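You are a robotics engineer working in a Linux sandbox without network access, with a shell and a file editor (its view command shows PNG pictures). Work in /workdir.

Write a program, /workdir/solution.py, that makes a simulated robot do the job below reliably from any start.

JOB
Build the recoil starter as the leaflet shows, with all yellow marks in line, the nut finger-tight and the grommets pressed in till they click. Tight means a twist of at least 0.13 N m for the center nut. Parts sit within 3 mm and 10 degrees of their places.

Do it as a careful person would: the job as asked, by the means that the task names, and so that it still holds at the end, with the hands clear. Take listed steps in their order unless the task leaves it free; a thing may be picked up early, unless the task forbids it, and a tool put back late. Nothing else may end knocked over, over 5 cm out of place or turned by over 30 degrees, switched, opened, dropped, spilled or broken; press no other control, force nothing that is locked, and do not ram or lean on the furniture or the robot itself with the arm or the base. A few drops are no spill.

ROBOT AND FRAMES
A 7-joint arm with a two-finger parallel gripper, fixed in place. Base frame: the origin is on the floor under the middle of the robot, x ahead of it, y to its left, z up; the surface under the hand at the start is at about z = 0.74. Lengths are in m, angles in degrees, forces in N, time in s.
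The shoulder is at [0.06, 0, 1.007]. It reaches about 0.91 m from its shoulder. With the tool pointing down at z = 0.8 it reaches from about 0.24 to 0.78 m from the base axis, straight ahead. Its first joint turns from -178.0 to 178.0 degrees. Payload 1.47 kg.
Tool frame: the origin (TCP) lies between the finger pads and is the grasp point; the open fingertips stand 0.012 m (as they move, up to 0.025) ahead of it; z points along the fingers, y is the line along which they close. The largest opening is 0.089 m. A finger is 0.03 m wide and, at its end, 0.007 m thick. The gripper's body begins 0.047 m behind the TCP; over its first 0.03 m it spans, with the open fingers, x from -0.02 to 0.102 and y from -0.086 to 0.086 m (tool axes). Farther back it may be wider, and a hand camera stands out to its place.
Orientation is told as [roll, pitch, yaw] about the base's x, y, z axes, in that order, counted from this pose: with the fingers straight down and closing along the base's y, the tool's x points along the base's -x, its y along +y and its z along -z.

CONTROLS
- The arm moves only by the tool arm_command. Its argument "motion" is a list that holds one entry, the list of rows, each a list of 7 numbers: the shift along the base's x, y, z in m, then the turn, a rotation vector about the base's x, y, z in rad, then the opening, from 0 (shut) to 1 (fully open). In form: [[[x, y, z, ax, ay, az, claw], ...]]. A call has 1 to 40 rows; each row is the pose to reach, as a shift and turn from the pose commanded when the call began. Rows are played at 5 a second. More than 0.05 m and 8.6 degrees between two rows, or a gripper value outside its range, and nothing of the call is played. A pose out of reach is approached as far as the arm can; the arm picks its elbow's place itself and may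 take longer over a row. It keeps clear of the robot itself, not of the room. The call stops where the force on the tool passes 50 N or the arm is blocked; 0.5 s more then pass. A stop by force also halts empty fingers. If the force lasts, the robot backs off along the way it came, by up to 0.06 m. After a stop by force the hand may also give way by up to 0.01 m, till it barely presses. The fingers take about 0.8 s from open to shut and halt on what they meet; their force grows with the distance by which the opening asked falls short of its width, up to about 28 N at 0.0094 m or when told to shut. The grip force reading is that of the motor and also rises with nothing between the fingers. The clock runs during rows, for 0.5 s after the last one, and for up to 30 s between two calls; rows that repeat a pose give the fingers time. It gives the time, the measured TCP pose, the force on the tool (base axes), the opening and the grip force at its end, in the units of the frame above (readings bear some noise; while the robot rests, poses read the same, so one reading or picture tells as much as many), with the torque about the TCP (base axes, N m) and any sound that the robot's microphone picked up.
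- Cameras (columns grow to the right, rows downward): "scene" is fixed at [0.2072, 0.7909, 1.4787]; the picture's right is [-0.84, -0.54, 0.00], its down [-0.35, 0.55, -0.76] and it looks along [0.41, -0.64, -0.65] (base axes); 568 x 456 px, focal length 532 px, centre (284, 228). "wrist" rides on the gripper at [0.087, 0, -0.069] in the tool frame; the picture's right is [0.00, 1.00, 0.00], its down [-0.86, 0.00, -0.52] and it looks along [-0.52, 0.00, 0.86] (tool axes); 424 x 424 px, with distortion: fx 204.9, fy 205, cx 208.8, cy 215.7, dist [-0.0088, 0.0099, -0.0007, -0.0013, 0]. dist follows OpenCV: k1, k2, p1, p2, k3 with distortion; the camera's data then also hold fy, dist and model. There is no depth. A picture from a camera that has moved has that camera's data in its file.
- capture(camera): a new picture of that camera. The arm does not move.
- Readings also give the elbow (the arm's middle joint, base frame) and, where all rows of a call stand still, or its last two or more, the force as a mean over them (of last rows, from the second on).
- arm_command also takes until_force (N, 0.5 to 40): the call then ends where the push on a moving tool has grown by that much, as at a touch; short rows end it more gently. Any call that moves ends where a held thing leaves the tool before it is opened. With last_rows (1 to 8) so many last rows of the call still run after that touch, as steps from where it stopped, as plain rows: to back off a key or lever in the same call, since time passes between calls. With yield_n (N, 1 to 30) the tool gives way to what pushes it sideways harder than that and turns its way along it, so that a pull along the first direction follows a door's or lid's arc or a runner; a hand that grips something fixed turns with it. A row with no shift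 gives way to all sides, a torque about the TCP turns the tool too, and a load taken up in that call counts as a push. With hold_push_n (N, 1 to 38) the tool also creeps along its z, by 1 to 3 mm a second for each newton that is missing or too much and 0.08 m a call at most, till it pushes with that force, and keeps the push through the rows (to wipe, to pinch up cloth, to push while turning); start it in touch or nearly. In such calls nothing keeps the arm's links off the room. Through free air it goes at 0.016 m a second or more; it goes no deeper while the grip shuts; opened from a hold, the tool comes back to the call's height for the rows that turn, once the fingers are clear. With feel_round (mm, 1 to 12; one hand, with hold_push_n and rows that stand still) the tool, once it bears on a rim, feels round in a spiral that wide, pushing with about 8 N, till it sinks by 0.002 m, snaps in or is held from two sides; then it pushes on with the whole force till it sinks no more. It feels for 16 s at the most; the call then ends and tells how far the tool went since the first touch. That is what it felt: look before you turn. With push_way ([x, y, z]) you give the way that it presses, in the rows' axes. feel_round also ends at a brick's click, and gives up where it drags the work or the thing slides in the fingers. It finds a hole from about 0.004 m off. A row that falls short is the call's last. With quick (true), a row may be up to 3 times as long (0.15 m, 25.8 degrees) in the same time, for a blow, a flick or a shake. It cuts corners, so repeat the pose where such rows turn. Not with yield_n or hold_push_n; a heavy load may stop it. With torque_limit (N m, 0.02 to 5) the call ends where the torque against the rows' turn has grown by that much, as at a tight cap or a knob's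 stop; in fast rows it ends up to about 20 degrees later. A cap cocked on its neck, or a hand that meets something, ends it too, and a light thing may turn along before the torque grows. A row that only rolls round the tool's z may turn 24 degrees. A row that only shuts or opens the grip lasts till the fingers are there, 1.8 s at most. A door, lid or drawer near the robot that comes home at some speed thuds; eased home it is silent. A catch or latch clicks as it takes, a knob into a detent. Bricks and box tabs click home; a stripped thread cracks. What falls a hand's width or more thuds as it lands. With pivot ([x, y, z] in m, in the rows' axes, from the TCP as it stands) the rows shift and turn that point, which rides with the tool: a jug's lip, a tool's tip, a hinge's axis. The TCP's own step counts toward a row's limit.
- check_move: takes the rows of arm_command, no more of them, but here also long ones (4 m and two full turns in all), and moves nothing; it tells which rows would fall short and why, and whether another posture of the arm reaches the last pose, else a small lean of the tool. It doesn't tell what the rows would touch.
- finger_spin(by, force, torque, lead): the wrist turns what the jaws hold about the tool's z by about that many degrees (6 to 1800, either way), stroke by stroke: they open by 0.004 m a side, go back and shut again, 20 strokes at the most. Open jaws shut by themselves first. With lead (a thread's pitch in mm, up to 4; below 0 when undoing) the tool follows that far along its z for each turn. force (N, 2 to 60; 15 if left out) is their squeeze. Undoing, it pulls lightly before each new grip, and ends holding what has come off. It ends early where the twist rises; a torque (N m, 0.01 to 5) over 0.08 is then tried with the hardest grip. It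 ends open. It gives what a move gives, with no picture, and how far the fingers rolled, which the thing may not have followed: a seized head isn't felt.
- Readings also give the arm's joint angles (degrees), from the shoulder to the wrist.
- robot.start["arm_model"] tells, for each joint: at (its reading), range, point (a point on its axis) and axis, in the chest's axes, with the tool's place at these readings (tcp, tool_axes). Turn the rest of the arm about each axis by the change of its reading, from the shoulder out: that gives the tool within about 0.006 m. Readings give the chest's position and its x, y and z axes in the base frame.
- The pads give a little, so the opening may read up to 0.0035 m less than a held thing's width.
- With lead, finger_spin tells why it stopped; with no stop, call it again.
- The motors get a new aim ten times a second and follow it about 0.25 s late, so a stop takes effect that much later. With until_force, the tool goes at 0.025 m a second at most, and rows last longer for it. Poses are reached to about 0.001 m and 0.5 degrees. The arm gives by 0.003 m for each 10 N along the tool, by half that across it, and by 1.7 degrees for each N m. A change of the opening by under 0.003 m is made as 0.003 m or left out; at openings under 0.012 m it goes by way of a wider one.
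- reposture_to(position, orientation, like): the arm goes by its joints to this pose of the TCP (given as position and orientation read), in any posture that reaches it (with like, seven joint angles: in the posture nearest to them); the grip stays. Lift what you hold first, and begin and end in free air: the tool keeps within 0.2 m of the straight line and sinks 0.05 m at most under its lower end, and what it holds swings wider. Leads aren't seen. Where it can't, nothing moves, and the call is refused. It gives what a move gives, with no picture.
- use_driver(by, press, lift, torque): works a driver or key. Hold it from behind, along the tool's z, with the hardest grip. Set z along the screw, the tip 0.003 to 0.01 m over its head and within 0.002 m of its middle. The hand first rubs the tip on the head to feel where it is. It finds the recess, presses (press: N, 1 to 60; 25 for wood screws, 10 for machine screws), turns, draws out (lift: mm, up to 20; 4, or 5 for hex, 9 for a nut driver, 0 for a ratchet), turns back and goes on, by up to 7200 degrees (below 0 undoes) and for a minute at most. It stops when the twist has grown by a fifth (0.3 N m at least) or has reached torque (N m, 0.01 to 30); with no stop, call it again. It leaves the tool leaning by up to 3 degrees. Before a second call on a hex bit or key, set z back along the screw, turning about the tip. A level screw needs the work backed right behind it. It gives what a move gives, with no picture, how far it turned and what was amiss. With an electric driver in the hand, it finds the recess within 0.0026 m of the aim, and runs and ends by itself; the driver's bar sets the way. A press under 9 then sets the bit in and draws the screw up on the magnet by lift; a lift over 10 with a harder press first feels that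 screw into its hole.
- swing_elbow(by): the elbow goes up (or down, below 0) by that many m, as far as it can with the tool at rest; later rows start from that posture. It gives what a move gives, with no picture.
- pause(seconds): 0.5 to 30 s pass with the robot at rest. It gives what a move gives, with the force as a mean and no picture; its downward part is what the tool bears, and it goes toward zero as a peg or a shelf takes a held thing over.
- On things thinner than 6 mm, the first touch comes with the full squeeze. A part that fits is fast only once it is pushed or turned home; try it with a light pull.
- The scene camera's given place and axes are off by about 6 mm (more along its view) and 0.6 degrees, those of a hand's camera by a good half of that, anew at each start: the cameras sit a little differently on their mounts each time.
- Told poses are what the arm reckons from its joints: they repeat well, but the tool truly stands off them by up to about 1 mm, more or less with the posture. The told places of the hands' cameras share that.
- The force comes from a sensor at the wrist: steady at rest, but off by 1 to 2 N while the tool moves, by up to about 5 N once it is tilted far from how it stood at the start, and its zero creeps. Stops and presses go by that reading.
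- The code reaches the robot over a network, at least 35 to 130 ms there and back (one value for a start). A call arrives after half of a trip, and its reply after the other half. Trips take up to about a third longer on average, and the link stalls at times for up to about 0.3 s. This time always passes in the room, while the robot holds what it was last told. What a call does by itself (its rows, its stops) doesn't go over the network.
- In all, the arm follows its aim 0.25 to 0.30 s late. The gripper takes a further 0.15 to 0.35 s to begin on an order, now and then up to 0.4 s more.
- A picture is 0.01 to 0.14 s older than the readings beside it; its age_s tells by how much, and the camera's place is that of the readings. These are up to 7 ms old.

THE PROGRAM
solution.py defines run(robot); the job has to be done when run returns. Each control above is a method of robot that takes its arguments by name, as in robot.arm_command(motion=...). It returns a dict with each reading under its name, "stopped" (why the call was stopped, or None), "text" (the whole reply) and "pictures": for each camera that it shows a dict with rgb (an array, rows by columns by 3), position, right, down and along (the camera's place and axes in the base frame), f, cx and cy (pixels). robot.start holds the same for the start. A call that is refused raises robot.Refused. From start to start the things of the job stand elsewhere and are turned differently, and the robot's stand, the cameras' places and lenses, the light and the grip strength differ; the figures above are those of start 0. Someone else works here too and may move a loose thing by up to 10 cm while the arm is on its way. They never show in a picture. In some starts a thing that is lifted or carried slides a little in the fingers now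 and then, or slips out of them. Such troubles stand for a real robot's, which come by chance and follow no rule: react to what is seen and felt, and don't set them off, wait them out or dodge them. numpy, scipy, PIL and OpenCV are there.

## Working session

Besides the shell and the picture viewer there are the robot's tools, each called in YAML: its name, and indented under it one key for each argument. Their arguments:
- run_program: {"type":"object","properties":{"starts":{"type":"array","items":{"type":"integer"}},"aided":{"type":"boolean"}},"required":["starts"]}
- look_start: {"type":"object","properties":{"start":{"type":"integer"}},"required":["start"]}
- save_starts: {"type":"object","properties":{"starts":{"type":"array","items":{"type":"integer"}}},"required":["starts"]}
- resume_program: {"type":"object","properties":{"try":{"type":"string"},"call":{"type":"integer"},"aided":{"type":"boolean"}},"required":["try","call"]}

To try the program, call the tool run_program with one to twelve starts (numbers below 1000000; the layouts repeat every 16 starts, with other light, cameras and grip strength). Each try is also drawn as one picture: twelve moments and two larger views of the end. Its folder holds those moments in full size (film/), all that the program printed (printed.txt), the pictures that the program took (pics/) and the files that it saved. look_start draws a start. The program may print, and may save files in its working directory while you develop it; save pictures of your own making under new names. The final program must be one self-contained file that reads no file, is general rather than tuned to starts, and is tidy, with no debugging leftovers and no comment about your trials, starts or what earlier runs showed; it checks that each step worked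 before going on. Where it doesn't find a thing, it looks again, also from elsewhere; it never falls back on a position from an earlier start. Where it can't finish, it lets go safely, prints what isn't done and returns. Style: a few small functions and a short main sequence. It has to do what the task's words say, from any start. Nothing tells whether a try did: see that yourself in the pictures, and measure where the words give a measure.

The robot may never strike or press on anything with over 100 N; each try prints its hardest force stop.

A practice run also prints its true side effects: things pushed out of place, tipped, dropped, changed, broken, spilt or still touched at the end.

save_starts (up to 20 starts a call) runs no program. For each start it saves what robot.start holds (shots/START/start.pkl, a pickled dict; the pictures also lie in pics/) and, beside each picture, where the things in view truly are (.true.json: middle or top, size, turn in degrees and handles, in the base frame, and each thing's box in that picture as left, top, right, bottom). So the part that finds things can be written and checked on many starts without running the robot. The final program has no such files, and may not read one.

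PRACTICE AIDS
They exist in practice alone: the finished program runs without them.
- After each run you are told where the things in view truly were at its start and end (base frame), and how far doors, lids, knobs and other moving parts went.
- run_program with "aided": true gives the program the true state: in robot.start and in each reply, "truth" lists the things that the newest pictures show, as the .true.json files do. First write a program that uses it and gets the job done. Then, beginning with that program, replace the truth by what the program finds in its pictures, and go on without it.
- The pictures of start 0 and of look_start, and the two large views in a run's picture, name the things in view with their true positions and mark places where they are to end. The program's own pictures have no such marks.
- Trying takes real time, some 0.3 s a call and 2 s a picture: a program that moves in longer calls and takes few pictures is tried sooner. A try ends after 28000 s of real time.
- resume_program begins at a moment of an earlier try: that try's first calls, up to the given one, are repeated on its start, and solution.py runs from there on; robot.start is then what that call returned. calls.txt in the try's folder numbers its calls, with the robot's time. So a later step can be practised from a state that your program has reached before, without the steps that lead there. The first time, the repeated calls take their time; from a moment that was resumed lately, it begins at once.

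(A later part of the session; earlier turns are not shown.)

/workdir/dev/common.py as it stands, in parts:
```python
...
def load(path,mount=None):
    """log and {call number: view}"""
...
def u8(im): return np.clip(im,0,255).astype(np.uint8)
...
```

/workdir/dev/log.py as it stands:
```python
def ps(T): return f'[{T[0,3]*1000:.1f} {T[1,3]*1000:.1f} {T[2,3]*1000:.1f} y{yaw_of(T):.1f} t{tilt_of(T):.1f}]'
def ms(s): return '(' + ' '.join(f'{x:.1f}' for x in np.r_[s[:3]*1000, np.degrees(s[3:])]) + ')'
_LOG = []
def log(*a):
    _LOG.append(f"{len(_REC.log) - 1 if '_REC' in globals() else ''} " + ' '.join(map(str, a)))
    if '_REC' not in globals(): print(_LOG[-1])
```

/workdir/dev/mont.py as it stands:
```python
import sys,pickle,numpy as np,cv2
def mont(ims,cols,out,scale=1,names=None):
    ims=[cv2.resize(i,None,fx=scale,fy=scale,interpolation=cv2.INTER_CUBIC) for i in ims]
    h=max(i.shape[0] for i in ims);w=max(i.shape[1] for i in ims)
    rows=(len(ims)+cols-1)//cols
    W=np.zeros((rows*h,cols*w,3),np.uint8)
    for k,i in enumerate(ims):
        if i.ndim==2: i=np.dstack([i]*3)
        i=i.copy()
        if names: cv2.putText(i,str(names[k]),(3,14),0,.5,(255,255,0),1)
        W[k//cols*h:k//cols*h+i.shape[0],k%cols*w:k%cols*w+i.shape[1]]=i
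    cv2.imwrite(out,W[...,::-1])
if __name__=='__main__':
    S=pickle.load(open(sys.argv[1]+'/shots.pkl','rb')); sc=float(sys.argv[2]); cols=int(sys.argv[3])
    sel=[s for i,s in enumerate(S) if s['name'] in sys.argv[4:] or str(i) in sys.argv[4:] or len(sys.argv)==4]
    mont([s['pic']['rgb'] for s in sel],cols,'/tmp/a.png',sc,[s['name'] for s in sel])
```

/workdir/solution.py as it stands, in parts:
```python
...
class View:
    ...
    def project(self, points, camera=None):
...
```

run_program:
  starts: [64,65,66,67,68,69,73,75,76,77,78,79]

```text
start 64: the program ran to its end; ended at 597 s after 247 calls; force stops 0; side effects: none; picture: runs/010_start64/film.png
truly, at the start (base frame, m): spring cassette middle [0.74, 0.005, 0.75], turned -104.0 degrees; rope pulley middle [0.721, 0.455, 0.752], turned -55.0 degrees; starter pawl middle [0.539, 0.072, 0.745], turned -95.0 degrees; starter pawl middle [0.609, 0.044, 0.745], turned -89.0 degrees; starter pawl middle [0.648, -0.002, 0.745], turned -78.0 degrees; friction spring middle [0.557, 0.5, 0.752], turned -97.0 degrees; pawl retainer middle [0.826, -0.108, 0.745], turned -121.0 degrees; copper washer middle [0.555, 0.445, 0.757], turned -90.0 degrees; center nut middle [0.555, 0.39, 0.754], turned -90.0 degrees; mounting grommet middle [0.535, 0.005, 0.755], turned -90.0 degrees; mounting grommet middle [0.535, -0.045, 0.755], turned -90.0 degrees; mounting grommet middle [0.535, -0.095, 0.755], turned -90.0 degrees
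truly, at the end (base frame, m): rope pulley middle [0.64, 0.2, 0.775], turned -91.0 degrees; starter pawl middle [0.653, 0.244, 0.782], turned 60.0 degrees; starter pawl middle [0.671, 0.168, 0.782], turned -60.0 degrees; starter pawl middle [0.597, 0.189, 0.782], turned -178.0 degrees; pawl retainer middle [0.641, 0.2, 0.795], turned -83.0 degrees; copper washer middle [0.64, 0.2, 0.801], turned -76.0 degrees; center nut middle [0.64, 0.2, 0.808], turned -88.0 degrees; mounting grommet middle [0.594, 0.279, 0.777], turned -75.0 degrees; mounting grommet middle [0.594, 0.12, 0.777], turned -69.0 degrees; mounting grommet middle [0.732, 0.2, 0.777], turned -59.0 degrees; leaflet middle [0.947, 0.232, 0.873], turned -89.0 degrees
The recoil starter is built.

start 65: the program ran to its end; ended at 848 s after 425 calls; force stops 0; side effects: none; picture: runs/010_start65/film.png
truly, at the start (base frame, m): spring cassette middle [0.712, 0.004, 0.75], turned -106.0 degrees; rope pulley middle [0.673, 0.443, 0.752], turned -87.0 degrees; starter pawl middle [0.616, 0.02, 0.745], turned -78.0 degrees; starter pawl middle [0.619, -0.045, 0.745], turned -111.0 degrees; starter pawl middle [0.629, -0.113, 0.745], turned -77.0 degrees; friction spring middle [0.555, 0.5, 0.752], turned -90.0 degrees; pawl retainer middle [0.765, -0.128, 0.745], turned -86.0 degrees; copper washer middle [0.555, 0.445, 0.757], turned -90.0 degrees; center nut middle [0.555, 0.39, 0.754], turned -85.0 degrees; mounting grommet middle [0.535, 0.005, 0.755], turned -90.0 degrees; mounting grommet middle [0.535, -0.045, 0.755], turned -90.0 degrees; mounting grommet middle [0.535, -0.095, 0.755], turned -90.0 degrees
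truly, at the end (base frame, m): rope pulley middle [0.641, 0.2, 0.775], turned -90.0 degrees; starter pawl middle [0.653, 0.243, 0.782], turned 60.0 degrees; starter pawl middle [0.672, 0.167, 0.782], turned -60.0 degrees; starter pawl middle [0.598, 0.189, 0.782], turned -180.0 degrees; pawl retainer middle [0.641, 0.2, 0.795], turned -66.0 degrees; center nut middle [0.64, 0.2, 0.808], turned -88.0 degrees; mounting grommet middle [0.732, 0.2, 0.777], turned -85.0 degrees; mounting grommet middle [0.594, 0.12, 0.777], turned -70.0 degrees; mounting grommet middle [0.546, -0.044, 0.763], turned 130.0 degrees
rope pulley: the arm stopped in row 8: the held thing left the tool; the commanded pose is now the measured one
mounting grommet: the arm stopped in row 7: the held thing left the tool; the commanded pose is now the measured one
mounting grommet: no loose mounting grommet was found
mounting grommet: no loose mounting grommet was found
mounting grommet: no loose mounting grommet was found
mounting grommet: no loose mounting grommet was found
mounting grommet: no loose mounting grommet was found
mounting grommet: no loose mounting grommet was found
Not done: the mounting grommet could not be fitted.

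start 66: the program ran to its end; ended at 612 s after 255 calls; force stops 0; side effects: none; picture: runs/010_start66/film.png
truly, at the start (base frame, m): spring cassette middle [0.718, 0.029, 0.75], turned -86.0 degrees; rope pulley middle [0.678, 0.448, 0.752], turned -89.0 degrees; starter pawl middle [0.609, -0.01, 0.745], turned -81.0 degrees; starter pawl middle [0.611, -0.055, 0.745], turned -105.0 degrees; starter pawl middle [0.615, -0.147, 0.745], turned -112.0 degrees; friction spring middle [0.555, 0.5, 0.752], turned -90.0 degrees; pawl retainer middle [0.725, -0.103, 0.745], turned -100.0 degrees; copper washer middle [0.555, 0.445, 0.757], turned -90.0 degrees; center nut middle [0.555, 0.39, 0.754], turned -90.0 degrees; mounting grommet middle [0.535, 0.005, 0.755], turned -90.0 degrees; mounting grommet middle [0.535, -0.045, 0.755], turned -90.0 degrees; mounting grommet middle [0.535, -0.095, 0.755], turned -90.0 degrees
truly, at the end (base frame, m): rope pulley middle [0.641, 0.2, 0.775], turned -90.0 degrees; starter pawl middle [0.598, 0.189, 0.782], turned -179.0 degrees; starter pawl middle [0.672, 0.167, 0.782], turned -61.0 degrees; starter pawl middle [0.654, 0.243, 0.782], turned 60.0 degrees; pawl retainer middle [0.641, 0.199, 0.795], turned -74.0 degrees; copper washer middle [0.641, 0.2, 0.801], turned -56.0 degrees; center nut middle [0.64, 0.2, 0.808], turned -87.0 degrees; mounting grommet middle [0.594, 0.279, 0.777], turned -71.0 degrees; mounting grommet middle [0.594, 0.12, 0.777], turned -70.0 degrees; mounting grommet middle [0.732, 0.2, 0.777], turned -60.0 degrees; leaflet middle [0.947, 0.082, 0.873], turned -102.0 degrees
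The recoil starter is built.

start 67: the program ran to its end; ended at 626 s after 250 calls; force stops 0; side effects: none; picture: runs/010_start67/film.png
truly, at the start (base frame, m): spring cassette middle [0.74, -0.005, 0.75], turned -96.0 degrees; rope pulley middle [0.707, 0.442, 0.752], turned -85.0 degrees; starter pawl middle [0.65, 0.05, 0.745], turned -74.0 degrees; starter pawl middle [0.621, -0.019, 0.745], turned -98.0 degrees; starter pawl middle [0.618, -0.123, 0.745], turned -107.0 degrees; friction spring middle [0.555, 0.5, 0.752], turned -90.0 degrees; pawl retainer middle [0.773, -0.101, 0.745], turned -84.0 degrees; copper washer middle [0.555, 0.445, 0.757], turned -90.0 degrees; center nut middle [0.558, 0.402, 0.754], turned -85.0 degrees; mounting grommet middle [0.535, 0.005, 0.755], turned -90.0 degrees; mounting grommet middle [0.535, -0.045, 0.755], turned -90.0 degrees; mounting grommet middle [0.535, -0.095, 0.755], turned -90.0 degrees
truly, at the end (base frame, m): rope pulley middle [0.64, 0.2, 0.775], turned -89.0 degrees; starter pawl middle [0.652, 0.244, 0.782], turned 63.0 degrees; starter pawl middle [0.597, 0.188, 0.782], turned -178.0 degrees; starter pawl middle [0.673, 0.168, 0.782], turned -59.0 degrees; pawl retainer middle [0.641, 0.2, 0.795], turned -70.0 degrees; copper washer middle [0.64, 0.2, 0.801], turned -65.0 degrees; center nut middle [0.64, 0.2, 0.808], turned 153.0 degrees; mounting grommet middle [0.732, 0.2, 0.777], turned -85.0 degrees; mounting grommet middle [0.594, 0.279, 0.777], turned -54.0 degrees; mounting grommet middle [0.594, 0.12, 0.777], turned -65.0 degrees; leaflet middle [0.933, 0.212, 0.873], turned -97.0 degrees
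The recoil starter is built.

start 68: the program ran to its end; ended at 595 s after 248 calls; force stops 0; side effects: none; picture: runs/010_start68/film.png
truly, at the start (base frame, m): spring cassette middle [0.744, 0.033, 0.75], turned -90.0 degrees; rope pulley middle [0.687, 0.413, 0.752], turned -95.0 degrees; starter pawl middle [0.659, 0.06, 0.745], turned -111.0 degrees; starter pawl middle [0.664, -0.03, 0.745], turned -108.0 degrees; starter pawl middle [0.617, -0.088, 0.745], turned -98.0 degrees; friction spring middle [0.555, 0.5, 0.752], turned -90.0 degrees; pawl retainer middle [0.743, -0.125, 0.745], turned -90.0 degrees; copper washer middle [0.555, 0.445, 0.757], turned -90.0 degrees; center nut middle [0.56, 0.404, 0.754], turned -91.0 degrees; mounting grommet middle [0.535, 0.005, 0.755], turned -90.0 degrees; mounting grommet middle [0.535, -0.045, 0.755], turned -90.0 degrees; mounting grommet middle [0.535, -0.095, 0.755], turned -90.0 degrees
truly, at the end (base frame, m): rope pulley middle [0.641, 0.2, 0.775], turned -90.0 degrees; starter pawl middle [0.673, 0.167, 0.782], turned -60.0 degrees; starter pawl middle [0.597, 0.188, 0.782], turned -179.0 degrees; starter pawl middle [0.653, 0.243, 0.782], turned 61.0 degrees; pawl retainer middle [0.641, 0.2, 0.795], turned -41.0 degrees; copper washer middle [0.64, 0.2, 0.801], turned -62.0 degrees; center nut middle [0.64, 0.2, 0.808], turned -150.0 degrees; mounting grommet middle [0.594, 0.279, 0.777], turned -75.0 degrees; mounting grommet middle [0.594, 0.12, 0.777], turned -69.0 degrees; mounting grommet middle [0.732, 0.2, 0.777], turned -60.0 degrees; leaflet middle [0.932, 0.171, 0.873], turned -99.0 degrees
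The recoil starter is built.

start 69: the program ran to its end; ended at 607 s after 249 calls; force stops 0; side effects: none; picture: runs/010_start69/film.png
truly, at the start (base frame, m): spring cassette middle [0.748, 0.043, 0.75], turned -61.0 degrees; rope pulley middle [0.687, 0.447, 0.752], turned -82.0 degrees; starter pawl middle [0.639, 0.021, 0.745], turned -67.0 degrees; starter pawl middle [0.655, -0.046, 0.745], turned -103.0 degrees; starter pawl middle [0.68, -0.135, 0.745], turned -65.0 degrees; friction spring middle [0.555, 0.5, 0.752], turned -90.0 degrees; pawl retainer middle [0.77, -0.132, 0.745], turned -93.0 degrees; copper washer middle [0.555, 0.445, 0.757], turned -90.0 degrees; center nut middle [0.555, 0.39, 0.754], turned -90.0 degrees; mounting grommet middle [0.535, 0.005, 0.755], turned -90.0 degrees; mounting grommet middle [0.535, -0.045, 0.755], turned -90.0 degrees; mounting grommet middle [0.535, -0.095, 0.755], turned -90.0 degrees
truly, at the end (base frame, m): rope pulley middle [0.641, 0.2, 0.775], turned -90.0 degrees; starter pawl middle [0.673, 0.168, 0.782], turned -61.0 degrees; starter pawl middle [0.597, 0.189, 0.782], turned -180.0 degrees; starter pawl middle [0.653, 0.244, 0.782], turned 61.0 degrees; pawl retainer middle [0.641, 0.2, 0.795], turned -64.0 degrees; copper washer middle [0.641, 0.2, 0.801], turned -63.0 degrees; center nut middle [0.64, 0.2, 0.808], turned -85.0 degrees; mounting grommet middle [0.594, 0.28, 0.777], turned -75.0 degrees; mounting grommet middle [0.594, 0.12, 0.777], turned -69.0 degrees; mounting grommet middle [0.732, 0.2, 0.777], turned -59.0 degrees; leaflet middle [0.936, 0.212, 0.873], turned -84.0 degrees
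The recoil starter is built.

start 73: the program ran to its end; ended at 616 s after 251 calls; force stops 0; side effects: none; picture: runs/010_start73/film.png
truly, at the start (base frame, m): spring cassette middle [0.731, -0.004, 0.75], turned -104.0 degrees; rope pulley middle [0.73, 0.436, 0.752], turned -122.0 degrees; starter pawl middle [0.504, 0.107, 0.745], turned -65.0 degrees; starter pawl middle [0.617, -0.059, 0.745], turned -92.0 degrees; starter pawl middle [0.648, -0.139, 0.745], turned -110.0 degrees; friction spring middle [0.555, 0.5, 0.752], turned -90.0 degrees; pawl retainer middle [0.792, -0.124, 0.745], turned -105.0 degrees; copper washer middle [0.554, 0.448, 0.757], turned -88.0 degrees; center nut middle [0.557, 0.408, 0.754], turned -88.0 degrees; mounting grommet middle [0.535, 0.005, 0.755], turned -90.0 degrees; mounting grommet middle [0.535, -0.045, 0.755], turned -90.0 degrees; mounting grommet middle [0.535, -0.095, 0.755], turned -90.0 degrees
truly, at the end (base frame, m): rope pulley middle [0.64, 0.2, 0.775], turned -89.0 degrees; starter pawl middle [0.652, 0.244, 0.782], turned 61.0 degrees; starter pawl middle [0.596, 0.188, 0.782], turned -180.0 degrees; starter pawl middle [0.672, 0.168, 0.782], turned -59.0 degrees; pawl retainer middle [0.641, 0.2, 0.795], turned -67.0 degrees; copper washer middle [0.64, 0.2, 0.801], turned -73.0 degrees; center nut middle [0.64, 0.2, 0.808], turned 153.0 degrees; mounting grommet middle [0.594, 0.12, 0.777], turned -85.0 degrees; mounting grommet middle [0.732, 0.2, 0.777], turned -65.0 degrees; mounting grommet middle [0.594, 0.279, 0.777], turned -50.0 degrees; leaflet middle [0.974, 0.213, 0.873], turned -86.0 degrees
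The recoil starter is built.

start 75: the program ran to its end; ended at 623 s after 262 calls; force stops 0; side effects: none; picture: runs/010_start75/film.png
truly, at the start (base frame, m): spring cassette middle [0.714, 0.031, 0.75], turned -89.0 degrees; rope pulley middle [0.679, 0.415, 0.752], turned -97.0 degrees; starter pawl middle [0.59, 0.05, 0.745], turned -107.0 degrees; starter pawl middle [0.618, -0.021, 0.745], turned -70.0 degrees; starter pawl middle [0.603, -0.098, 0.745], turned -63.0 degrees; friction spring middle [0.555, 0.5, 0.752], turned -90.0 degrees; pawl retainer middle [0.718, -0.075, 0.745], turned -75.0 degrees; copper washer middle [0.555, 0.445, 0.757], turned -90.0 degrees; center nut middle [0.555, 0.39, 0.754], turned -90.0 degrees; mounting grommet middle [0.535, 0.005, 0.755], turned -90.0 degrees; mounting grommet middle [0.535, -0.045, 0.755], turned -90.0 degrees; mounting grommet middle [0.535, -0.095, 0.755], turned -90.0 degrees
truly, at the end (base frame, m): rope pulley middle [0.64, 0.2, 0.775], turned -88.0 degrees; starter pawl middle [0.65, 0.244, 0.782], turned 61.0 degrees; starter pawl middle [0.673, 0.169, 0.782], turned -60.0 degrees; starter pawl middle [0.596, 0.187, 0.782], turned -178.0 degrees; pawl retainer middle [0.641, 0.2, 0.795], turned 9.0 degrees; copper washer middle [0.64, 0.2, 0.801], turned -76.0 degrees; center nut middle [0.64, 0.2, 0.808], turned -86.0 degrees; mounting grommet middle [0.594, 0.279, 0.777], turned -75.0 degrees; mounting grommet middle [0.732, 0.2, 0.777], turned -69.0 degrees; mounting grommet middle [0.594, 0.12, 0.777], turned -63.0 degrees; leaflet middle [0.917, 0.106, 0.873], turned -82.0 degrees
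spring cassette: the spring cassette is not where it was seen
The recoil starter is built.

start 76: the program ran to its end; ended at 606 s after 248 calls; force stops 0; side effects: none; picture: runs/010_start76/film.png
truly, at the start (base frame, m): spring cassette middle [0.738, -0.004, 0.75], turned -107.0 degrees; rope pulley middle [0.768, 0.408, 0.752], turned -78.0 degrees; starter pawl middle [0.658, 0.024, 0.745], turned -111.0 degrees; starter pawl middle [0.643, -0.03, 0.745], turned -94.0 degrees; starter pawl middle [0.647, -0.141, 0.745], turned -75.0 degrees; friction spring middle [0.555, 0.5, 0.752], turned -90.0 degrees; pawl retainer middle [0.734, -0.13, 0.745], turned -101.0 degrees; copper washer middle [0.555, 0.445, 0.757], turned -90.0 degrees; center nut middle [0.556, 0.406, 0.754], turned -86.0 degrees; mounting grommet middle [0.535, 0.005, 0.755], turned -90.0 degrees; mounting grommet middle [0.535, -0.045, 0.755], turned -90.0 degrees; mounting grommet middle [0.535, -0.095, 0.755], turned -90.0 degrees
truly, at the end (base frame, m): rope pulley middle [0.64, 0.199, 0.775], turned -89.0 degrees; starter pawl middle [0.673, 0.167, 0.782], turned -61.0 degrees; starter pawl middle [0.597, 0.187, 0.782], turned -179.0 degrees; starter pawl middle [0.652, 0.243, 0.782], turned 61.0 degrees; pawl retainer middle [0.641, 0.199, 0.795], turned -42.0 degrees; copper washer middle [0.64, 0.2, 0.801], turned -47.0 degrees; center nut middle [0.64, 0.2, 0.808], turned 154.0 degrees; mounting grommet middle [0.594, 0.279, 0.777], turned -75.0 degrees; mounting grommet middle [0.732, 0.2, 0.777], turned -65.0 degrees; mounting grommet middle [0.594, 0.12, 0.777], turned -64.0 degrees; leaflet middle [0.938, 0.082, 0.873], turned -79.0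 degrees
The recoil starter is built.

start 77: the program ran to its end; ended at 152 s after 90 calls; force stops 0; side effects: none; picture: runs/010_start77/film.png
truly, at the start (base frame, m): spring cassette middle [0.717, 0.013, 0.75], turned -57.0 degrees; rope pulley middle [0.703, 0.439, 0.752], turned -73.0 degrees; starter pawl middle [0.594, 0.061, 0.745], turned -89.0 degrees; starter pawl middle [0.631, -0.029, 0.745], turned -117.0 degrees; starter pawl middle [0.595, -0.143, 0.745], turned -74.0 degrees; friction spring middle [0.555, 0.5, 0.752], turned -90.0 degrees; pawl retainer middle [0.725, -0.099, 0.745], turned -78.0 degrees; copper washer middle [0.559, 0.443, 0.757], turned -94.0 degrees; center nut middle [0.555, 0.39, 0.754], turned -90.0 degrees; mounting grommet middle [0.535, 0.005, 0.755], turned -90.0 degrees; mounting grommet middle [0.535, -0.045, 0.755], turned -90.0 degrees; mounting grommet middle [0.535, -0.095, 0.755], turned -90.0 degrees
truly, at the end (base frame, m): spring cassette middle [0.632, 0.159, 0.761], turned -44.0 degrees; rope pulley middle [0.703, 0.439, 0.752], turned -73.0 degrees; starter pawl middle [0.594, 0.061, 0.745], turned -89.0 degrees; starter pawl middle [0.631, -0.029, 0.745], turned -117.0 degrees; starter pawl middle [0.595, -0.143, 0.745], turned -74.0 degrees; friction spring middle [0.555, 0.5, 0.752], turned -90.0 degrees; pawl retainer middle [0.725, -0.099, 0.745], turned -78.0 degrees; copper washer middle [0.559, 0.443, 0.757], turned -94.0 degrees; center nut middle [0.555, 0.39, 0.754], turned -90.0 degrees; mounting grommet middle [0.535, 0.005, 0.755], turned -90.0 degrees; mounting grommet middle [0.535, -0.045, 0.755], turned -90.0 degrees; mounting grommet middle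 [0.535, -0.095, 0.755], turned -90.0 degrees; leaflet middle [0.909, 0.101, 0.873], turned -88.0 degrees
spring cassette: the arm stopped in row 14: the held thing left the tool; the commanded pose is now the measured one
spring cassette: something is in the way of the fingers at the spring cassette
spring cassette: something is in the way of the fingers at the spring cassette
spring cassette: something is in the way of the fingers at the spring cassette
spring cassette: something is in the way of the fingers at the spring cassette
spring cassette: something is in the way of the fingers at the spring cassette
Not done: the spring cassette could not be fitted.

start 78: the program ran to its end; ended at 707 s after 281 calls; force stops 0; side effects: none; picture: runs/010_start78/film.png
truly, at the start (base frame, m): spring cassette middle [0.721, 0.026, 0.75], turned -82.0 degrees; rope pulley middle [0.707, 0.409, 0.752], turned -64.0 degrees; starter pawl middle [0.611, -0.008, 0.745], turned -70.0 degrees; starter pawl middle [0.563, 0.064, 0.745], turned -105.0 degrees; starter pawl middle [0.595, -0.116, 0.745], turned -108.0 degrees; friction spring middle [0.555, 0.5, 0.752], turned -90.0 degrees; pawl retainer middle [0.727, -0.091, 0.745], turned -127.0 degrees; copper washer middle [0.553, 0.447, 0.757], turned -97.0 degrees; center nut middle [0.555, 0.39, 0.754], turned -90.0 degrees; mounting grommet middle [0.535, 0.005, 0.755], turned -90.0 degrees; mounting grommet middle [0.535, -0.045, 0.755], turned -90.0 degrees; mounting grommet middle [0.535, -0.095, 0.755], turned -90.0 degrees
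truly, at the end (base frame, m): rope pulley middle [0.641, 0.2, 0.775], turned -90.0 degrees; starter pawl middle [0.598, 0.189, 0.782], turned -179.0 degrees; starter pawl middle [0.653, 0.244, 0.782], turned 60.0 degrees; starter pawl middle [0.673, 0.168, 0.782], turned -59.0 degrees; pawl retainer middle [0.641, 0.2, 0.795], turned -100.0 degrees; copper washer middle [0.641, 0.2, 0.801], turned -52.0 degrees; center nut middle [0.64, 0.2, 0.808], turned -89.0 degrees; mounting grommet middle [0.594, 0.279, 0.777], turned -75.0 degrees; mounting grommet middle [0.732, 0.2, 0.777], turned -67.0 degrees; mounting grommet middle [0.594, 0.12, 0.777], turned -64.0 degrees; leaflet middle [0.952, 0.274, 0.873], turned -83.0 degrees
mounting grommet: the mounting grommet does not go into its seat
The recoil starter is built.

start 79: the program ran to its end; ended at 642 s after 271 calls; force stops 0; side effects: none; picture: runs/010_start79/film.png
truly, at the start (base frame, m): spring cassette middle [0.712, 0.003, 0.75], turned -79.0 degrees; rope pulley middle [0.698, 0.415, 0.752], turned -112.0 degrees; starter pawl middle [0.524, 0.068, 0.745], turned -96.0 degrees; starter pawl middle [0.639, 0.031, 0.745], turned -110.0 degrees; starter pawl middle [0.655, -0.055, 0.745], turned -85.0 degrees; friction spring middle [0.555, 0.5, 0.752], turned -90.0 degrees; pawl retainer middle [0.717, -0.14, 0.745], turned -87.0 degrees; copper washer middle [0.558, 0.458, 0.753], turned -94.0 degrees; center nut middle [0.555, 0.39, 0.754], turned -90.0 degrees; mounting grommet middle [0.535, 0.005, 0.755], turned -90.0 degrees; mounting grommet middle [0.535, -0.045, 0.755], turned -90.0 degrees; mounting grommet middle [0.535, -0.095, 0.755], turned -90.0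 degrees
truly, at the end (base frame, m): rope pulley middle [0.64, 0.2, 0.775], turned -88.0 degrees; starter pawl middle [0.651, 0.244, 0.782], turned 61.0 degrees; starter pawl middle [0.673, 0.168, 0.782], turned -59.0 degrees; starter pawl middle [0.596, 0.187, 0.782], turned -178.0 degrees; pawl retainer middle [0.641, 0.2, 0.795], turned -38.0 degrees; copper washer middle [0.64, 0.2, 0.801], turned -169.0 degrees; center nut middle [0.64, 0.2, 0.808], turned 152.0 degrees; mounting grommet middle [0.594, 0.279, 0.777], turned -53.0 degrees; mounting grommet middle [0.594, 0.12, 0.777], turned -74.0 degrees; mounting grommet middle [0.732, 0.2, 0.777], turned -64.0 degrees; leaflet middle [0.934, 0.197, 0.873], turned -86.0 degrees
pawl retainer: the pawl retainer is not where it was seen
copper washer: something is in the way of the fingers at the copper washer
The recoil starter is built.
```

```bash
cd /workdir && cp solution.py dev/v3_solution.py; grep -B14 -A1 '!!' runs/010_start78/notes.txt | cut -c1-150; grep -B4 -A8 '!! something' runs/010_start79/notes.txt | cut -c1-150; sed -n 2,16p runs/010_start77/notes.txt | cut -c1-150;  grep -B2 -A6 '!! the arm' runs/010_start65/notes.txt | cut -c1-170; cat > /tmp/a.py <<'E'
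exec(open('/workdir/dev/common.py').read())
ims=[]
def crop(v,p,h=50,k=4,g=1.2):
    c=v.project(np.array(p))
    return u8(cv2.resize(cv2.getRectSubPix(v.image,(2*h,2*h),tuple(map(float,c))),None,fx=k,fy=k,interpolation=cv2.INTER_CUBIC)*g)
L,V=load('runs/010_start77'); ks=[k for k in V if k>35][:2]
for k in ks: ims.append(crop(V[k],[.632,.17,.76],100,2))
L,V=load('runs/010_start65'); N=open('runs/010_start65/notes.txt').read().split('\n'); i=[int(l.split()[0]) for l in N if '!! the arm' in l]
ks=[k for k in V if k>i[0]][:1]+[k for k in V if k>i[1]][:1]
ims.append(u8(V[ks[0]].image[12:412,12:412])); ims.append(crop(V[ks[1]],[.546,-.044,.76]))
mont(ims,4,'/tmp/m.png',1)
E
python3 /tmp/a.py
```

```text
217   tri [534.1 -45.7 745.6 y0.2 t0.0] 0.82 lean [534.0 -46.0 745.5 y0.3 t1.3] 0.83
221   grip [534.1 -45.7 780.7 y-5.5 t180.0] w 0.0179 (0.3 0.1 0.1 -0.2 0.2 -0.1) held [-0.1 -0.  35.2]
224   hand 0.0179 (0.0 0.0 0.8 0.0 0.0 0.0) 0.84 (-0.0 -0.1 0.0 0.0 0.0 -0.1) 0.85
226   down (-0.3 -0.1 6.0 0.2 -0.1 0.0) 0.0179 [-0.7, 0.0, 0.2] None
227   felt (-1.6 -0.9 1.3 1.4 -2.5 0.2) 0.0187 None  it sank and bears again, or is held from t
228   felt (-2.8 -0.4 0.8 1.7 -5.2 0.1) 0.0187 None  it sank and bears again, or is held from t
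230   hand 0.0187 (0.0 0.0 -0.1 0.0 0.0 0.0) 0.7 (-0.0 -0.0 0.0 -0.0 -0.0 2.7) 0.73
232   down (-0.5 0.1 1.2 -0.0 0.1 -0.0) 0.0187 [-1.4, -0.3, 1.7] None
233   felt (-1.3 -0.9 0.9 1.6 -1.9 -0.1) 0.0187 None  it sank and bears again, or is held from t
234   felt (-2.2 -0.3 0.8 1.3 -3.3 -0.2) 0.0187 None  it sank and bears again, or is held from t
236   hand 0.0187 (0.0 0.0 0.2 0.0 0.0 0.0) 0.76 (0.0 -0.1 0.0 -0.0 0.0 -4.4) 0.78
238   down (-0.5 0.1 1.2 -0.2 0.1 0.1) 0.0187 [-1.2, -0.2, 0.6] None
239   felt (-1.6 -0.9 1.1 1.6 -2.1 0.2) 0.0187 None  it sank and bears again, or is held from t
240   felt (-2.3 -1.0 0.8 2.1 -4.4 0.2) 0.0187 None  it sank and bears again, or is held from t
241 !! the mounting grommet does not go into its seat [730.2 198.6 817.3 y14.5 t175.2] 0.0187 None
246 == mounting grommet 629.0 [10, 16, -15, 126, 6, 39, -5]
167   check (0.9 0.2 -0.8 0.0 0.0 -0.7) 0.64
167 == copper washer 285.8 [26, 14, -6, 131, 8, 4, -7]
169   seen copper washer [(0.66, '[558.1 457.9 741.5 y0.0 t0.0]')]
172   tri [558.0 457.7 754.5 y0.1 t0.0] 0.49 lean [558.5 457.6 752.5 y5.0 t25.0] 0.73
174 !! something is in the way of the fingers at the copper washer [556.7 467.7 781.0 y101.8 t179.9] 0.032 None
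177 == copper washer 306.1 [34, 54, 16, 64, -14, 64, -52]
179   seen copper washer [(0.73, '[557.9 458.7 738.9 y0.0 t0.0]')]
182   tri [557.9 457.9 751.4 y0.2 t0.0] 0.45 lean [558.2 458.0 752.4 y0.7 t25.1] 0.81
185   tri [558.3 457.9 752.6 y1.1 t25.1] 0.79 lean [558.3 457.9 752.6 y1.3 t25.5] 0.81
189   grip [557.7 467.9 774.2 y93.4 t180.0] w 0.0218 (-0.0 -0.2 0.3 0.0 -0.1 -0.1) held [-9.8  0.  21.9]
192   hand 0.0218 (0.0 0.0 0.6 0.0 0.0 0.0) 0.65 (0.1 -0.4 0.0 0.0 0.0 0.2) 0.71
194   down (0.4 1.1 5.2 0.2 -0.3 -0.0) 0.0218 [0.0, -0.3, 0.0] None
199   check (-0.4 0.6 -1.0 0.0 0.0 -0.1) 0.83
23 == spring cassette 41.0 [3, -6, -9, 144, -4, 9, 2]
25   seen spring cassette [(0.83, '[721.1 16.3 739.3 y-147.0 t0.0]')]
28   tri [721.1 16.3 740.2 y-147.0 t0.0] 0.96 lean [721.1 16.3 740.2 y-147.0 t0.2] 0.96
32   grip [721.1 16.3 764.4 y33.0 t180.0] w 0.0561 (0.2 0.0 -0.1 -0.3 0.1 0.0) held [-0.1 -0.2 24.1]
34 !! the arm stopped in row 14: the held thing left the tool; the commanded pose is now the measured one [640.6 200.0 849.0 y0.4 t179.9] 0.0439 None
37 == spring cassette 67.2 [18, 33, 2, 87, -1, 61, 19]
39   seen spring cassette [(0.67, '[636.2 163.7 750.4 y-134.5 t0.0]')]
41   seen spring cassette [(0.67, '[636.2 163.6 750.6 y-133.2 t0.0]')]
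44   tri [636.0 163.7 751.3 y-133.1 t0.0] 0.87 lean [636.1 163.7 751.3 y-133.1 t0.3] 0.86
46 !! something is in the way of the fingers at the spring cassette [636.6 163.5 795.6 y47.0 t179.8] 0.066 None
49 == spring cassette 85.1 [2, 35, 17, 94, -12, 52, -24]
51   seen spring cassette [(0.65, '[635.8 163.7 750.6 y-133.4 t0.0]')]
54   tri [635.8 163.7 750.9 y-133.9 t0.0] 0.86 lean [635.8 163.6 751.0 y-133.9 t0.4] 0.88
56 !! something is in the way of the fingers at the spring cassette [635.7 163.5 795.7 y46.2 t180.0] 0.066 None
59 == spring cassette 101.3 [1, 35, 18, 95, -13, 53, -22]
47   tri [673.3 443.2 740.0 y-176.8 t0.0] 0.92 lean [673.3 443.1 740.0 y-176.8 t0.1] 0.92
51   grip [677.3 446.1 781.5 y35.9 t166.0] w 0.0439 (-0.2 0.0 -0.0 -0.3 0.2 0.0) held [-14.5   0.   39.2]
53 !! the arm stopped in row 8: the held thing left the tool; the commanded pose is now the measured one [673.8 338.9 868.8 y34.5 t166.0] 0.0326 thud
56 == rope pulley 94.7 [26, 39, 4, 77, -2, 50, -5]
58   seen rope pulley [(0.94, '[674.7 379.1 739.3 y-178.8 t0.0]')]
60   seen rope pulley [(0.92, '[674.8 378.6 739.7 y-178.6 t0.0]')]
63   tri [674.6 378.6 740.2 y-178.6 t0.0] 0.9 lean [674.6 378.6 740.2 y-178.6 t0.1] 0.91
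67   grip [676.8 380.0 780.0 y31.6 t175.0] w 0.0445 (-0.2 -0.1 0.2 -0.0 -0.1 0.1) held [-6.  -0.1 39.6]
70   hand 0.0445 (0.0 0.0 0.2 0.0 -0.0 0.5) 0.84 (0.0 -0.2 0.0 -0.0 -0.0 -0.4) 0.9
--
232   tri [535.0 -95.2 746.4 y0.2 t0.0] 0.9 lean [535.5 -95.6 746.5 y0.3 t2.2] 0.9
236   grip [535.0 -95.2 781.6 y-11.3 t180.0] w 0.018 (-0.1 -0.2 -0.1 -0.3 0.2 -0.1) held [ 0.  -0.4 35.1]
238 !! the arm stopped in row 7: the held thing left the tool; the commanded pose is now the measured one [584.1 -52.8 862.9 y-5.2 t179.5] 0.0065 None
241 == mounting grommet 558.1 [19, 17, -27, 110, 9, 55, -7]
243   seen mounting grommet [(0.92, '[533.7 5.8 742.4 y0.0 t0.0]')]
245   seen mounting grommet [(0.99, '[534.9 4.8 743.2 y0.0 t0.0]')]
248   tri [534.8 4.8 745.7 y0.2 t0.0] 1.0 lean [535.4 4.8 745.8 y0.3 t1.9] 1.0
252   grip [534.8 4.8 780.9 y10.6 t180.0] w 0.018 (-0.0 0.0 0.0 0.1 -0.2 -0.2) held [-0.1  0.  35.2]
255   hand 0.0184 (0.0 0.0 0.6 0.0 0.0 0.0) 0.93 (0.0 -0.2 0.0 0.0 0.0 0.5) 0.95
```

View /tmp/m.png

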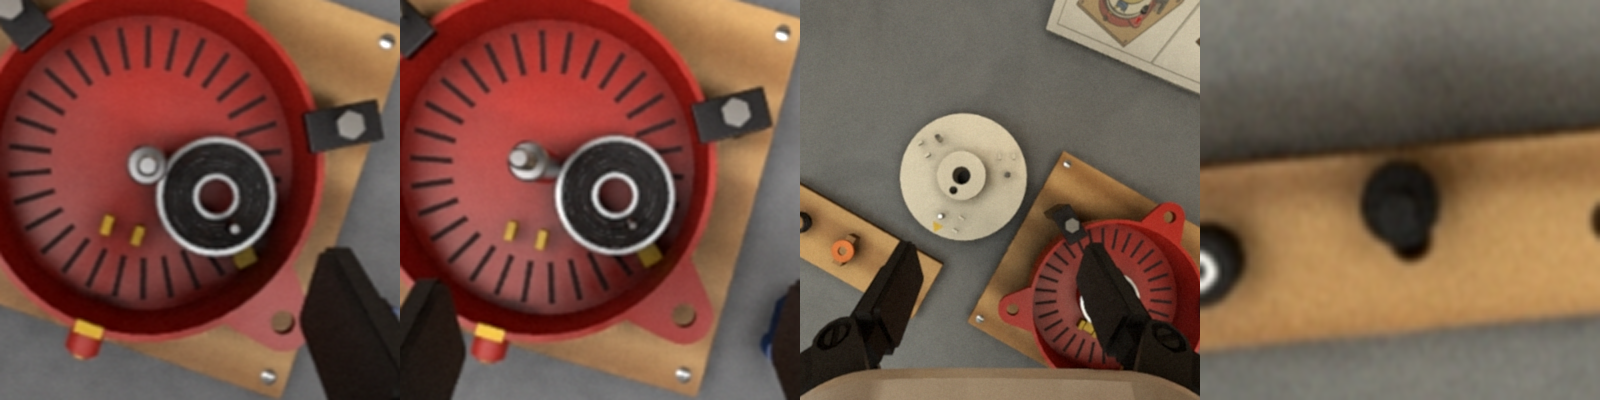

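```bash
cd /workdir && wc -l dev/*.py && cat dev/p1_geom.py dev/p2_shapes.py
```

```text
    40 dev/base.py
    33 dev/common.py
     6 dev/log.py
    16 dev/mont.py
    76 dev/p1_geom.py
   106 dev/p2_shapes.py
   185 dev/p3_view.py
   126 dev/p4_hand.py
   165 dev/p5_find.py
   281 dev/p6_steps.py
    26 dev/rec.py
    18 dev/t_survey.py
    23 dev/truth.py
   119 dev/v1.py
   971 dev/v3_solution.py
    52 dev/vis0.py
  2243 total
"""Build the recoil starter, guided by the wrist camera and the force sensor."""
from dataclasses import dataclass

import cv2
import numpy as np
from scipy.optimize import least_squares
from scipy.spatial.transform import Rotation

MM = 0.001
UP = np.array([0.0, 0.0, 1.0])


class Trouble(Exception):
    """A step that could not be done."""


# ---------------------------------------------------------------- frames

def turn(axis, degrees):
    return Rotation.from_euler(axis, degrees, degrees=True).as_matrix()


def frame(position, rotation=np.eye(3)):
    pose = np.eye(4)
    pose[:3, :3], pose[:3, 3] = rotation, position
    return pose


def level(position, yaw=0.0):
    return frame(position, turn("z", yaw))


def raised(pose, height):
    return frame(height * UP) @ pose


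def nudged(pose, step):
    """The pose shifted by step[:3] and turned about its own origin by step[3:]."""
    return frame(pose[:3, 3] + step[:3], Rotation.from_rotvec(step[3:]).as_matrix() @ pose[:3, :3])


def step_between(a, b):
    return np.r_[b[:3, 3] - a[:3, 3], Rotation.from_matrix(b[:3, :3] @ a[:3, :3].T).as_rotvec()]


def apply(pose, points):
    return points @ pose[:3, :3].T + pose[:3, 3]


def yaw_of(pose):
    return np.degrees(np.arctan2(pose[1, 0], pose[0, 0]))


def tilt_of(pose):
    return np.degrees(np.arccos(np.clip(pose[2, 2], -1, 1)))


def wrap(degrees):
    return (degrees + 180) % 360 - 180


def turned(pose, yaws):
    return [pose @ level([0, 0, 0], yaw) for yaw in yaws]


def square(radius, pitch=MM):
    """Level shifts that fill a square."""
    steps = np.arange(-round(radius / pitch), round(radius / pitch) + 1) * pitch
    return np.stack(np.meshgrid(steps, steps, 0), axis=-1).reshape(-1, 3)


def gap(a, b):
    """Level distance between two poses."""
    return np.linalg.norm(a[:2, 3] - b[:2, 3])


# ---------------------------------------------------------------- shapes of the parts
# A shape is a table of edge points: position (3), outward normal (3), the side from which the
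# edge shows, and the tone by which its inside differs from its outside. Sizes are given in mm,
# from the foot of a part's bore, with x toward its mark.

ALWAYS, FAR, NEAR = 0, 1, -1
ANY, LIGHT, DARK = (0, 0, 0), (0.6, 0.6, 0.6), (-0.6, -0.6, -0.6)
YELLOW, BLUE, SLOT = (0.4, 0.4, -0.8), (-0.7, 0, 0.7), (-1, 0, 0)


def edge(points, normals, z, tone, side):
    n = len(points)
    return np.c_[points * MM, np.full(n, z * MM), normals, np.zeros(n), np.full(n, side), np.tile(tone, (n, 1))]


def ring(radius, z, tone=ANY, side=ALWAYS, at=(0, 0), arc=(0, 360)):
    count = int(np.clip(radius * 4, 20, 90) * (arc[1] - arc[0]) / 360)
    angles = np.radians(np.linspace(*arc, count, endpoint=False))
    normals = np.c_[np.cos(angles), np.sin(angles)]
    return edge(at + radius * normals, normals, z, tone, side)


def path(corners, z, tone=ANY, side=ALWAYS, pitch=1.2):
    """Straight edges that run counterclockwise round the inside."""
    pieces = []
    for a, b in zip(np.array(corners[:-1], float), np.array(corners[1:], float)):
        length = np.linalg.norm(b - a)
        count = max(1, int((length - 1.5) / pitch))
        along = (b - a) / length
        points = (a + b) / 2 + np.outer(np.arange(count) - (count - 1) / 2, along) * pitch
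        pieces.append(edge(points, np.tile([along[1], -along[0]], (count, 1)), z, tone, side))
    return np.vstack(pieces)


def spun(shape, angles):
    return np.vstack([np.c_[shape[:, :3] @ turn("z", a).T, shape[:, 3:6] @ turn("z", a).T, shape[:, 6:]]
                      for a in angles])


FLOOR, RIM, STUD_TOP = 11 * MM, 24.8 * MM, 62 * MM
EAR_RADIUS, PIN_RADIUS = 92.4 * MM, 44 * MM
EAR_ANGLES, PIN_ANGLES = (60, 180, 300), (0, 120, 240)
SLOTS = spun(path([(47.3, -1.1), (68.2, -1.1), (68.2, 1.1), (47.3, 1.1), (47.3, -1.1)], 0, SLOT, pitch=6),
             range(6, 360, 12))
EAR_HOLES = spun(ring(5.1, 24.8, at=(92.4, 0)), EAR_ANGLES)
TOOTH = [(23.3, -4.6), (29.4, -7.8), (28.2, -0.3), (23.1, 4.6)]
HEXAGON = [(9.8 * np.cos(a), 9.8 * np.sin(a)) for a in np.radians(range(0, 361, 60))]


# Colours are ranges of brightness, redness and blueness, as logarithms relative to the table top.
RED, AZURE = [(-2, 0.65, -0.45), (1, 3, 0.3)], [(-1.2, -2, 0.3), (1, -0.15, 2)]
GOLD, COPPER = [(-1.6, 0, -2.5), (0.7, 0.42, -0.58)], [(-1.3, 0.4, -1.2), (0.7, 0.85, -0.36)]
BLACK, CHARCOAL = [(-4, -0.3, -0.7), (-0.5, 0.45, 0.3)], [(-4, -0.2, -0.2), (-0.4, 0.15, 0.2)]
WHITE, STEEL = [(0.22, -0.15, -0.2), (2, 0.1, 0.1)], [(-0.1, -0.2, -0.16), (2, 0.12, 0.15)]
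SHADE = [(-4, -3, -3), (-0.55, 3, 3)]


@dataclass(eq=False)
class Part:
    name: str
    shape: np.ndarray
    looks: list         # rings seen from above: inner and outer radius, colour, whether it has that colour
    height: float       # of its top face
    width: float = 0    # where it is held
    tips: float = 0     # height of the fingertips over its foot when it is held
    period: float = 0   # turn after which it looks the same; 0 for round parts


HOUSING = Part(
    "housing", np.vstack([SLOTS, EAR_HOLES, ring(75, 24.8, side=NEAR)]),
    [(12, 74, RED, True), (104, 120, RED, False)], 12 * MM)
CASSETTE = Part(
    "spring cassette", np.vstack([
        ring(28, 11.7, side=FAR), ring(25.4, 12.3, DARK), ring(10.5, 12.3, LIGHT), ring(8.4, 12.3),
        path([(29, -5), (37.5, -5), (37.5, 5), (29, 5)], 8, YELLOW, pitch=0.6)]),
    [(0, 23, CHARCOAL, True), (32, 40, CHARCOAL, False)], 12.3 * MM, 56 * MM, 2.5 * MM, 360)
PULLEY = Part(
    "rope pulley", np.vstack([
        ring(62.6, 13.4, LIGHT), ring(22.7, 24.3), ring(8.4, 24.4, DARK), ring(3.6, 24.4, DARK, at=(15.7, 0)),
        path([(53, -5.4), (61.8, 0), (53, 5.4), (53, -5.4)], 13.4, YELLOW, pitch=0.8)]),
    [(26, 54, WHITE, True), (0, 6, WHITE, False), (68, 76, WHITE, False)], 24.4 * MM, 45.4 * MM, 15.2 * MM, 360)
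PAWL = Part(
    "starter pawl", np.vstack([
        path([(5.7, -4.6), TOOTH[0]], 10.1, BLUE), path(TOOTH, 10.1, BLUE, FAR), path(TOOTH, 0, BLUE, NEAR),
        path([TOOTH[-1], (5.7, 4.6)], 10.1, BLUE), ring(7.3, 10.1, BLUE, FAR, arc=(48, 320)),
        ring(7.3, 0, BLUE, NEAR, arc=(48, 320)), ring(3.15, 10.1, DARK)]),
    [(4, 6.5, AZURE, True), (0, 2, SHADE, True)], 10.1 * MM, 14.6 * MM, 4.5 * MM, 360)
SPRING = Part(
    "friction spring", np.vstack([ring(10.9, 8, DARK, FAR), ring(10.9, 0.8, DARK, NEAR)]),
    [(7.5, 10, BLACK, True), (0, 5.5, BLACK, False), (2.6, 4, WHITE, False), (13, 17, BLACK, False)],
    9 * MM, 22 * MM, 1.5 * MM)
RETAINER = Part(
    "pawl retainer", np.vstack([ring(43.9, 1.2), ring(14.5, 9.8), ring(4.3, 9.8, DARK)]),
    [(7, 41, GOLD, True), (47, 54, GOLD, False)], 10 * MM, 29 * MM, 3 * MM)
WASHER = Part(
    "copper washer", np.vstack([ring(11, 2), ring(4.3, 2)]),
    [(5, 8.5, COPPER, True), (13, 17, COPPER, False)], 2 * MM, 22 * MM, -3.5 * MM)
NUT = Part(
    "center nut", np.vstack([path(HEXAGON, 11.5), ring(4.3, 11.5, DARK)]),
    [(5.3, 7.5, STEEL, True), (0, 2.7, SHADE, True), (11.5, 15, WHITE, False)], 12 * MM, 17 * MM, 3 * MM, 60)
GROMMET = Part(
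    "mounting grommet", np.vstack([
        ring(9.45, 16.7, DARK, FAR), ring(9.45, 8.2, DARK, NEAR), ring(4.3, 18.4, LIGHT), ring(2.55, 18.4, DARK)]),
    [(5.5, 8, BLACK, True), (2.6, 4, STEEL, True), (12, 16, BLACK, False)], 18.4 * MM, 19 * MM, 10 * MM)
```

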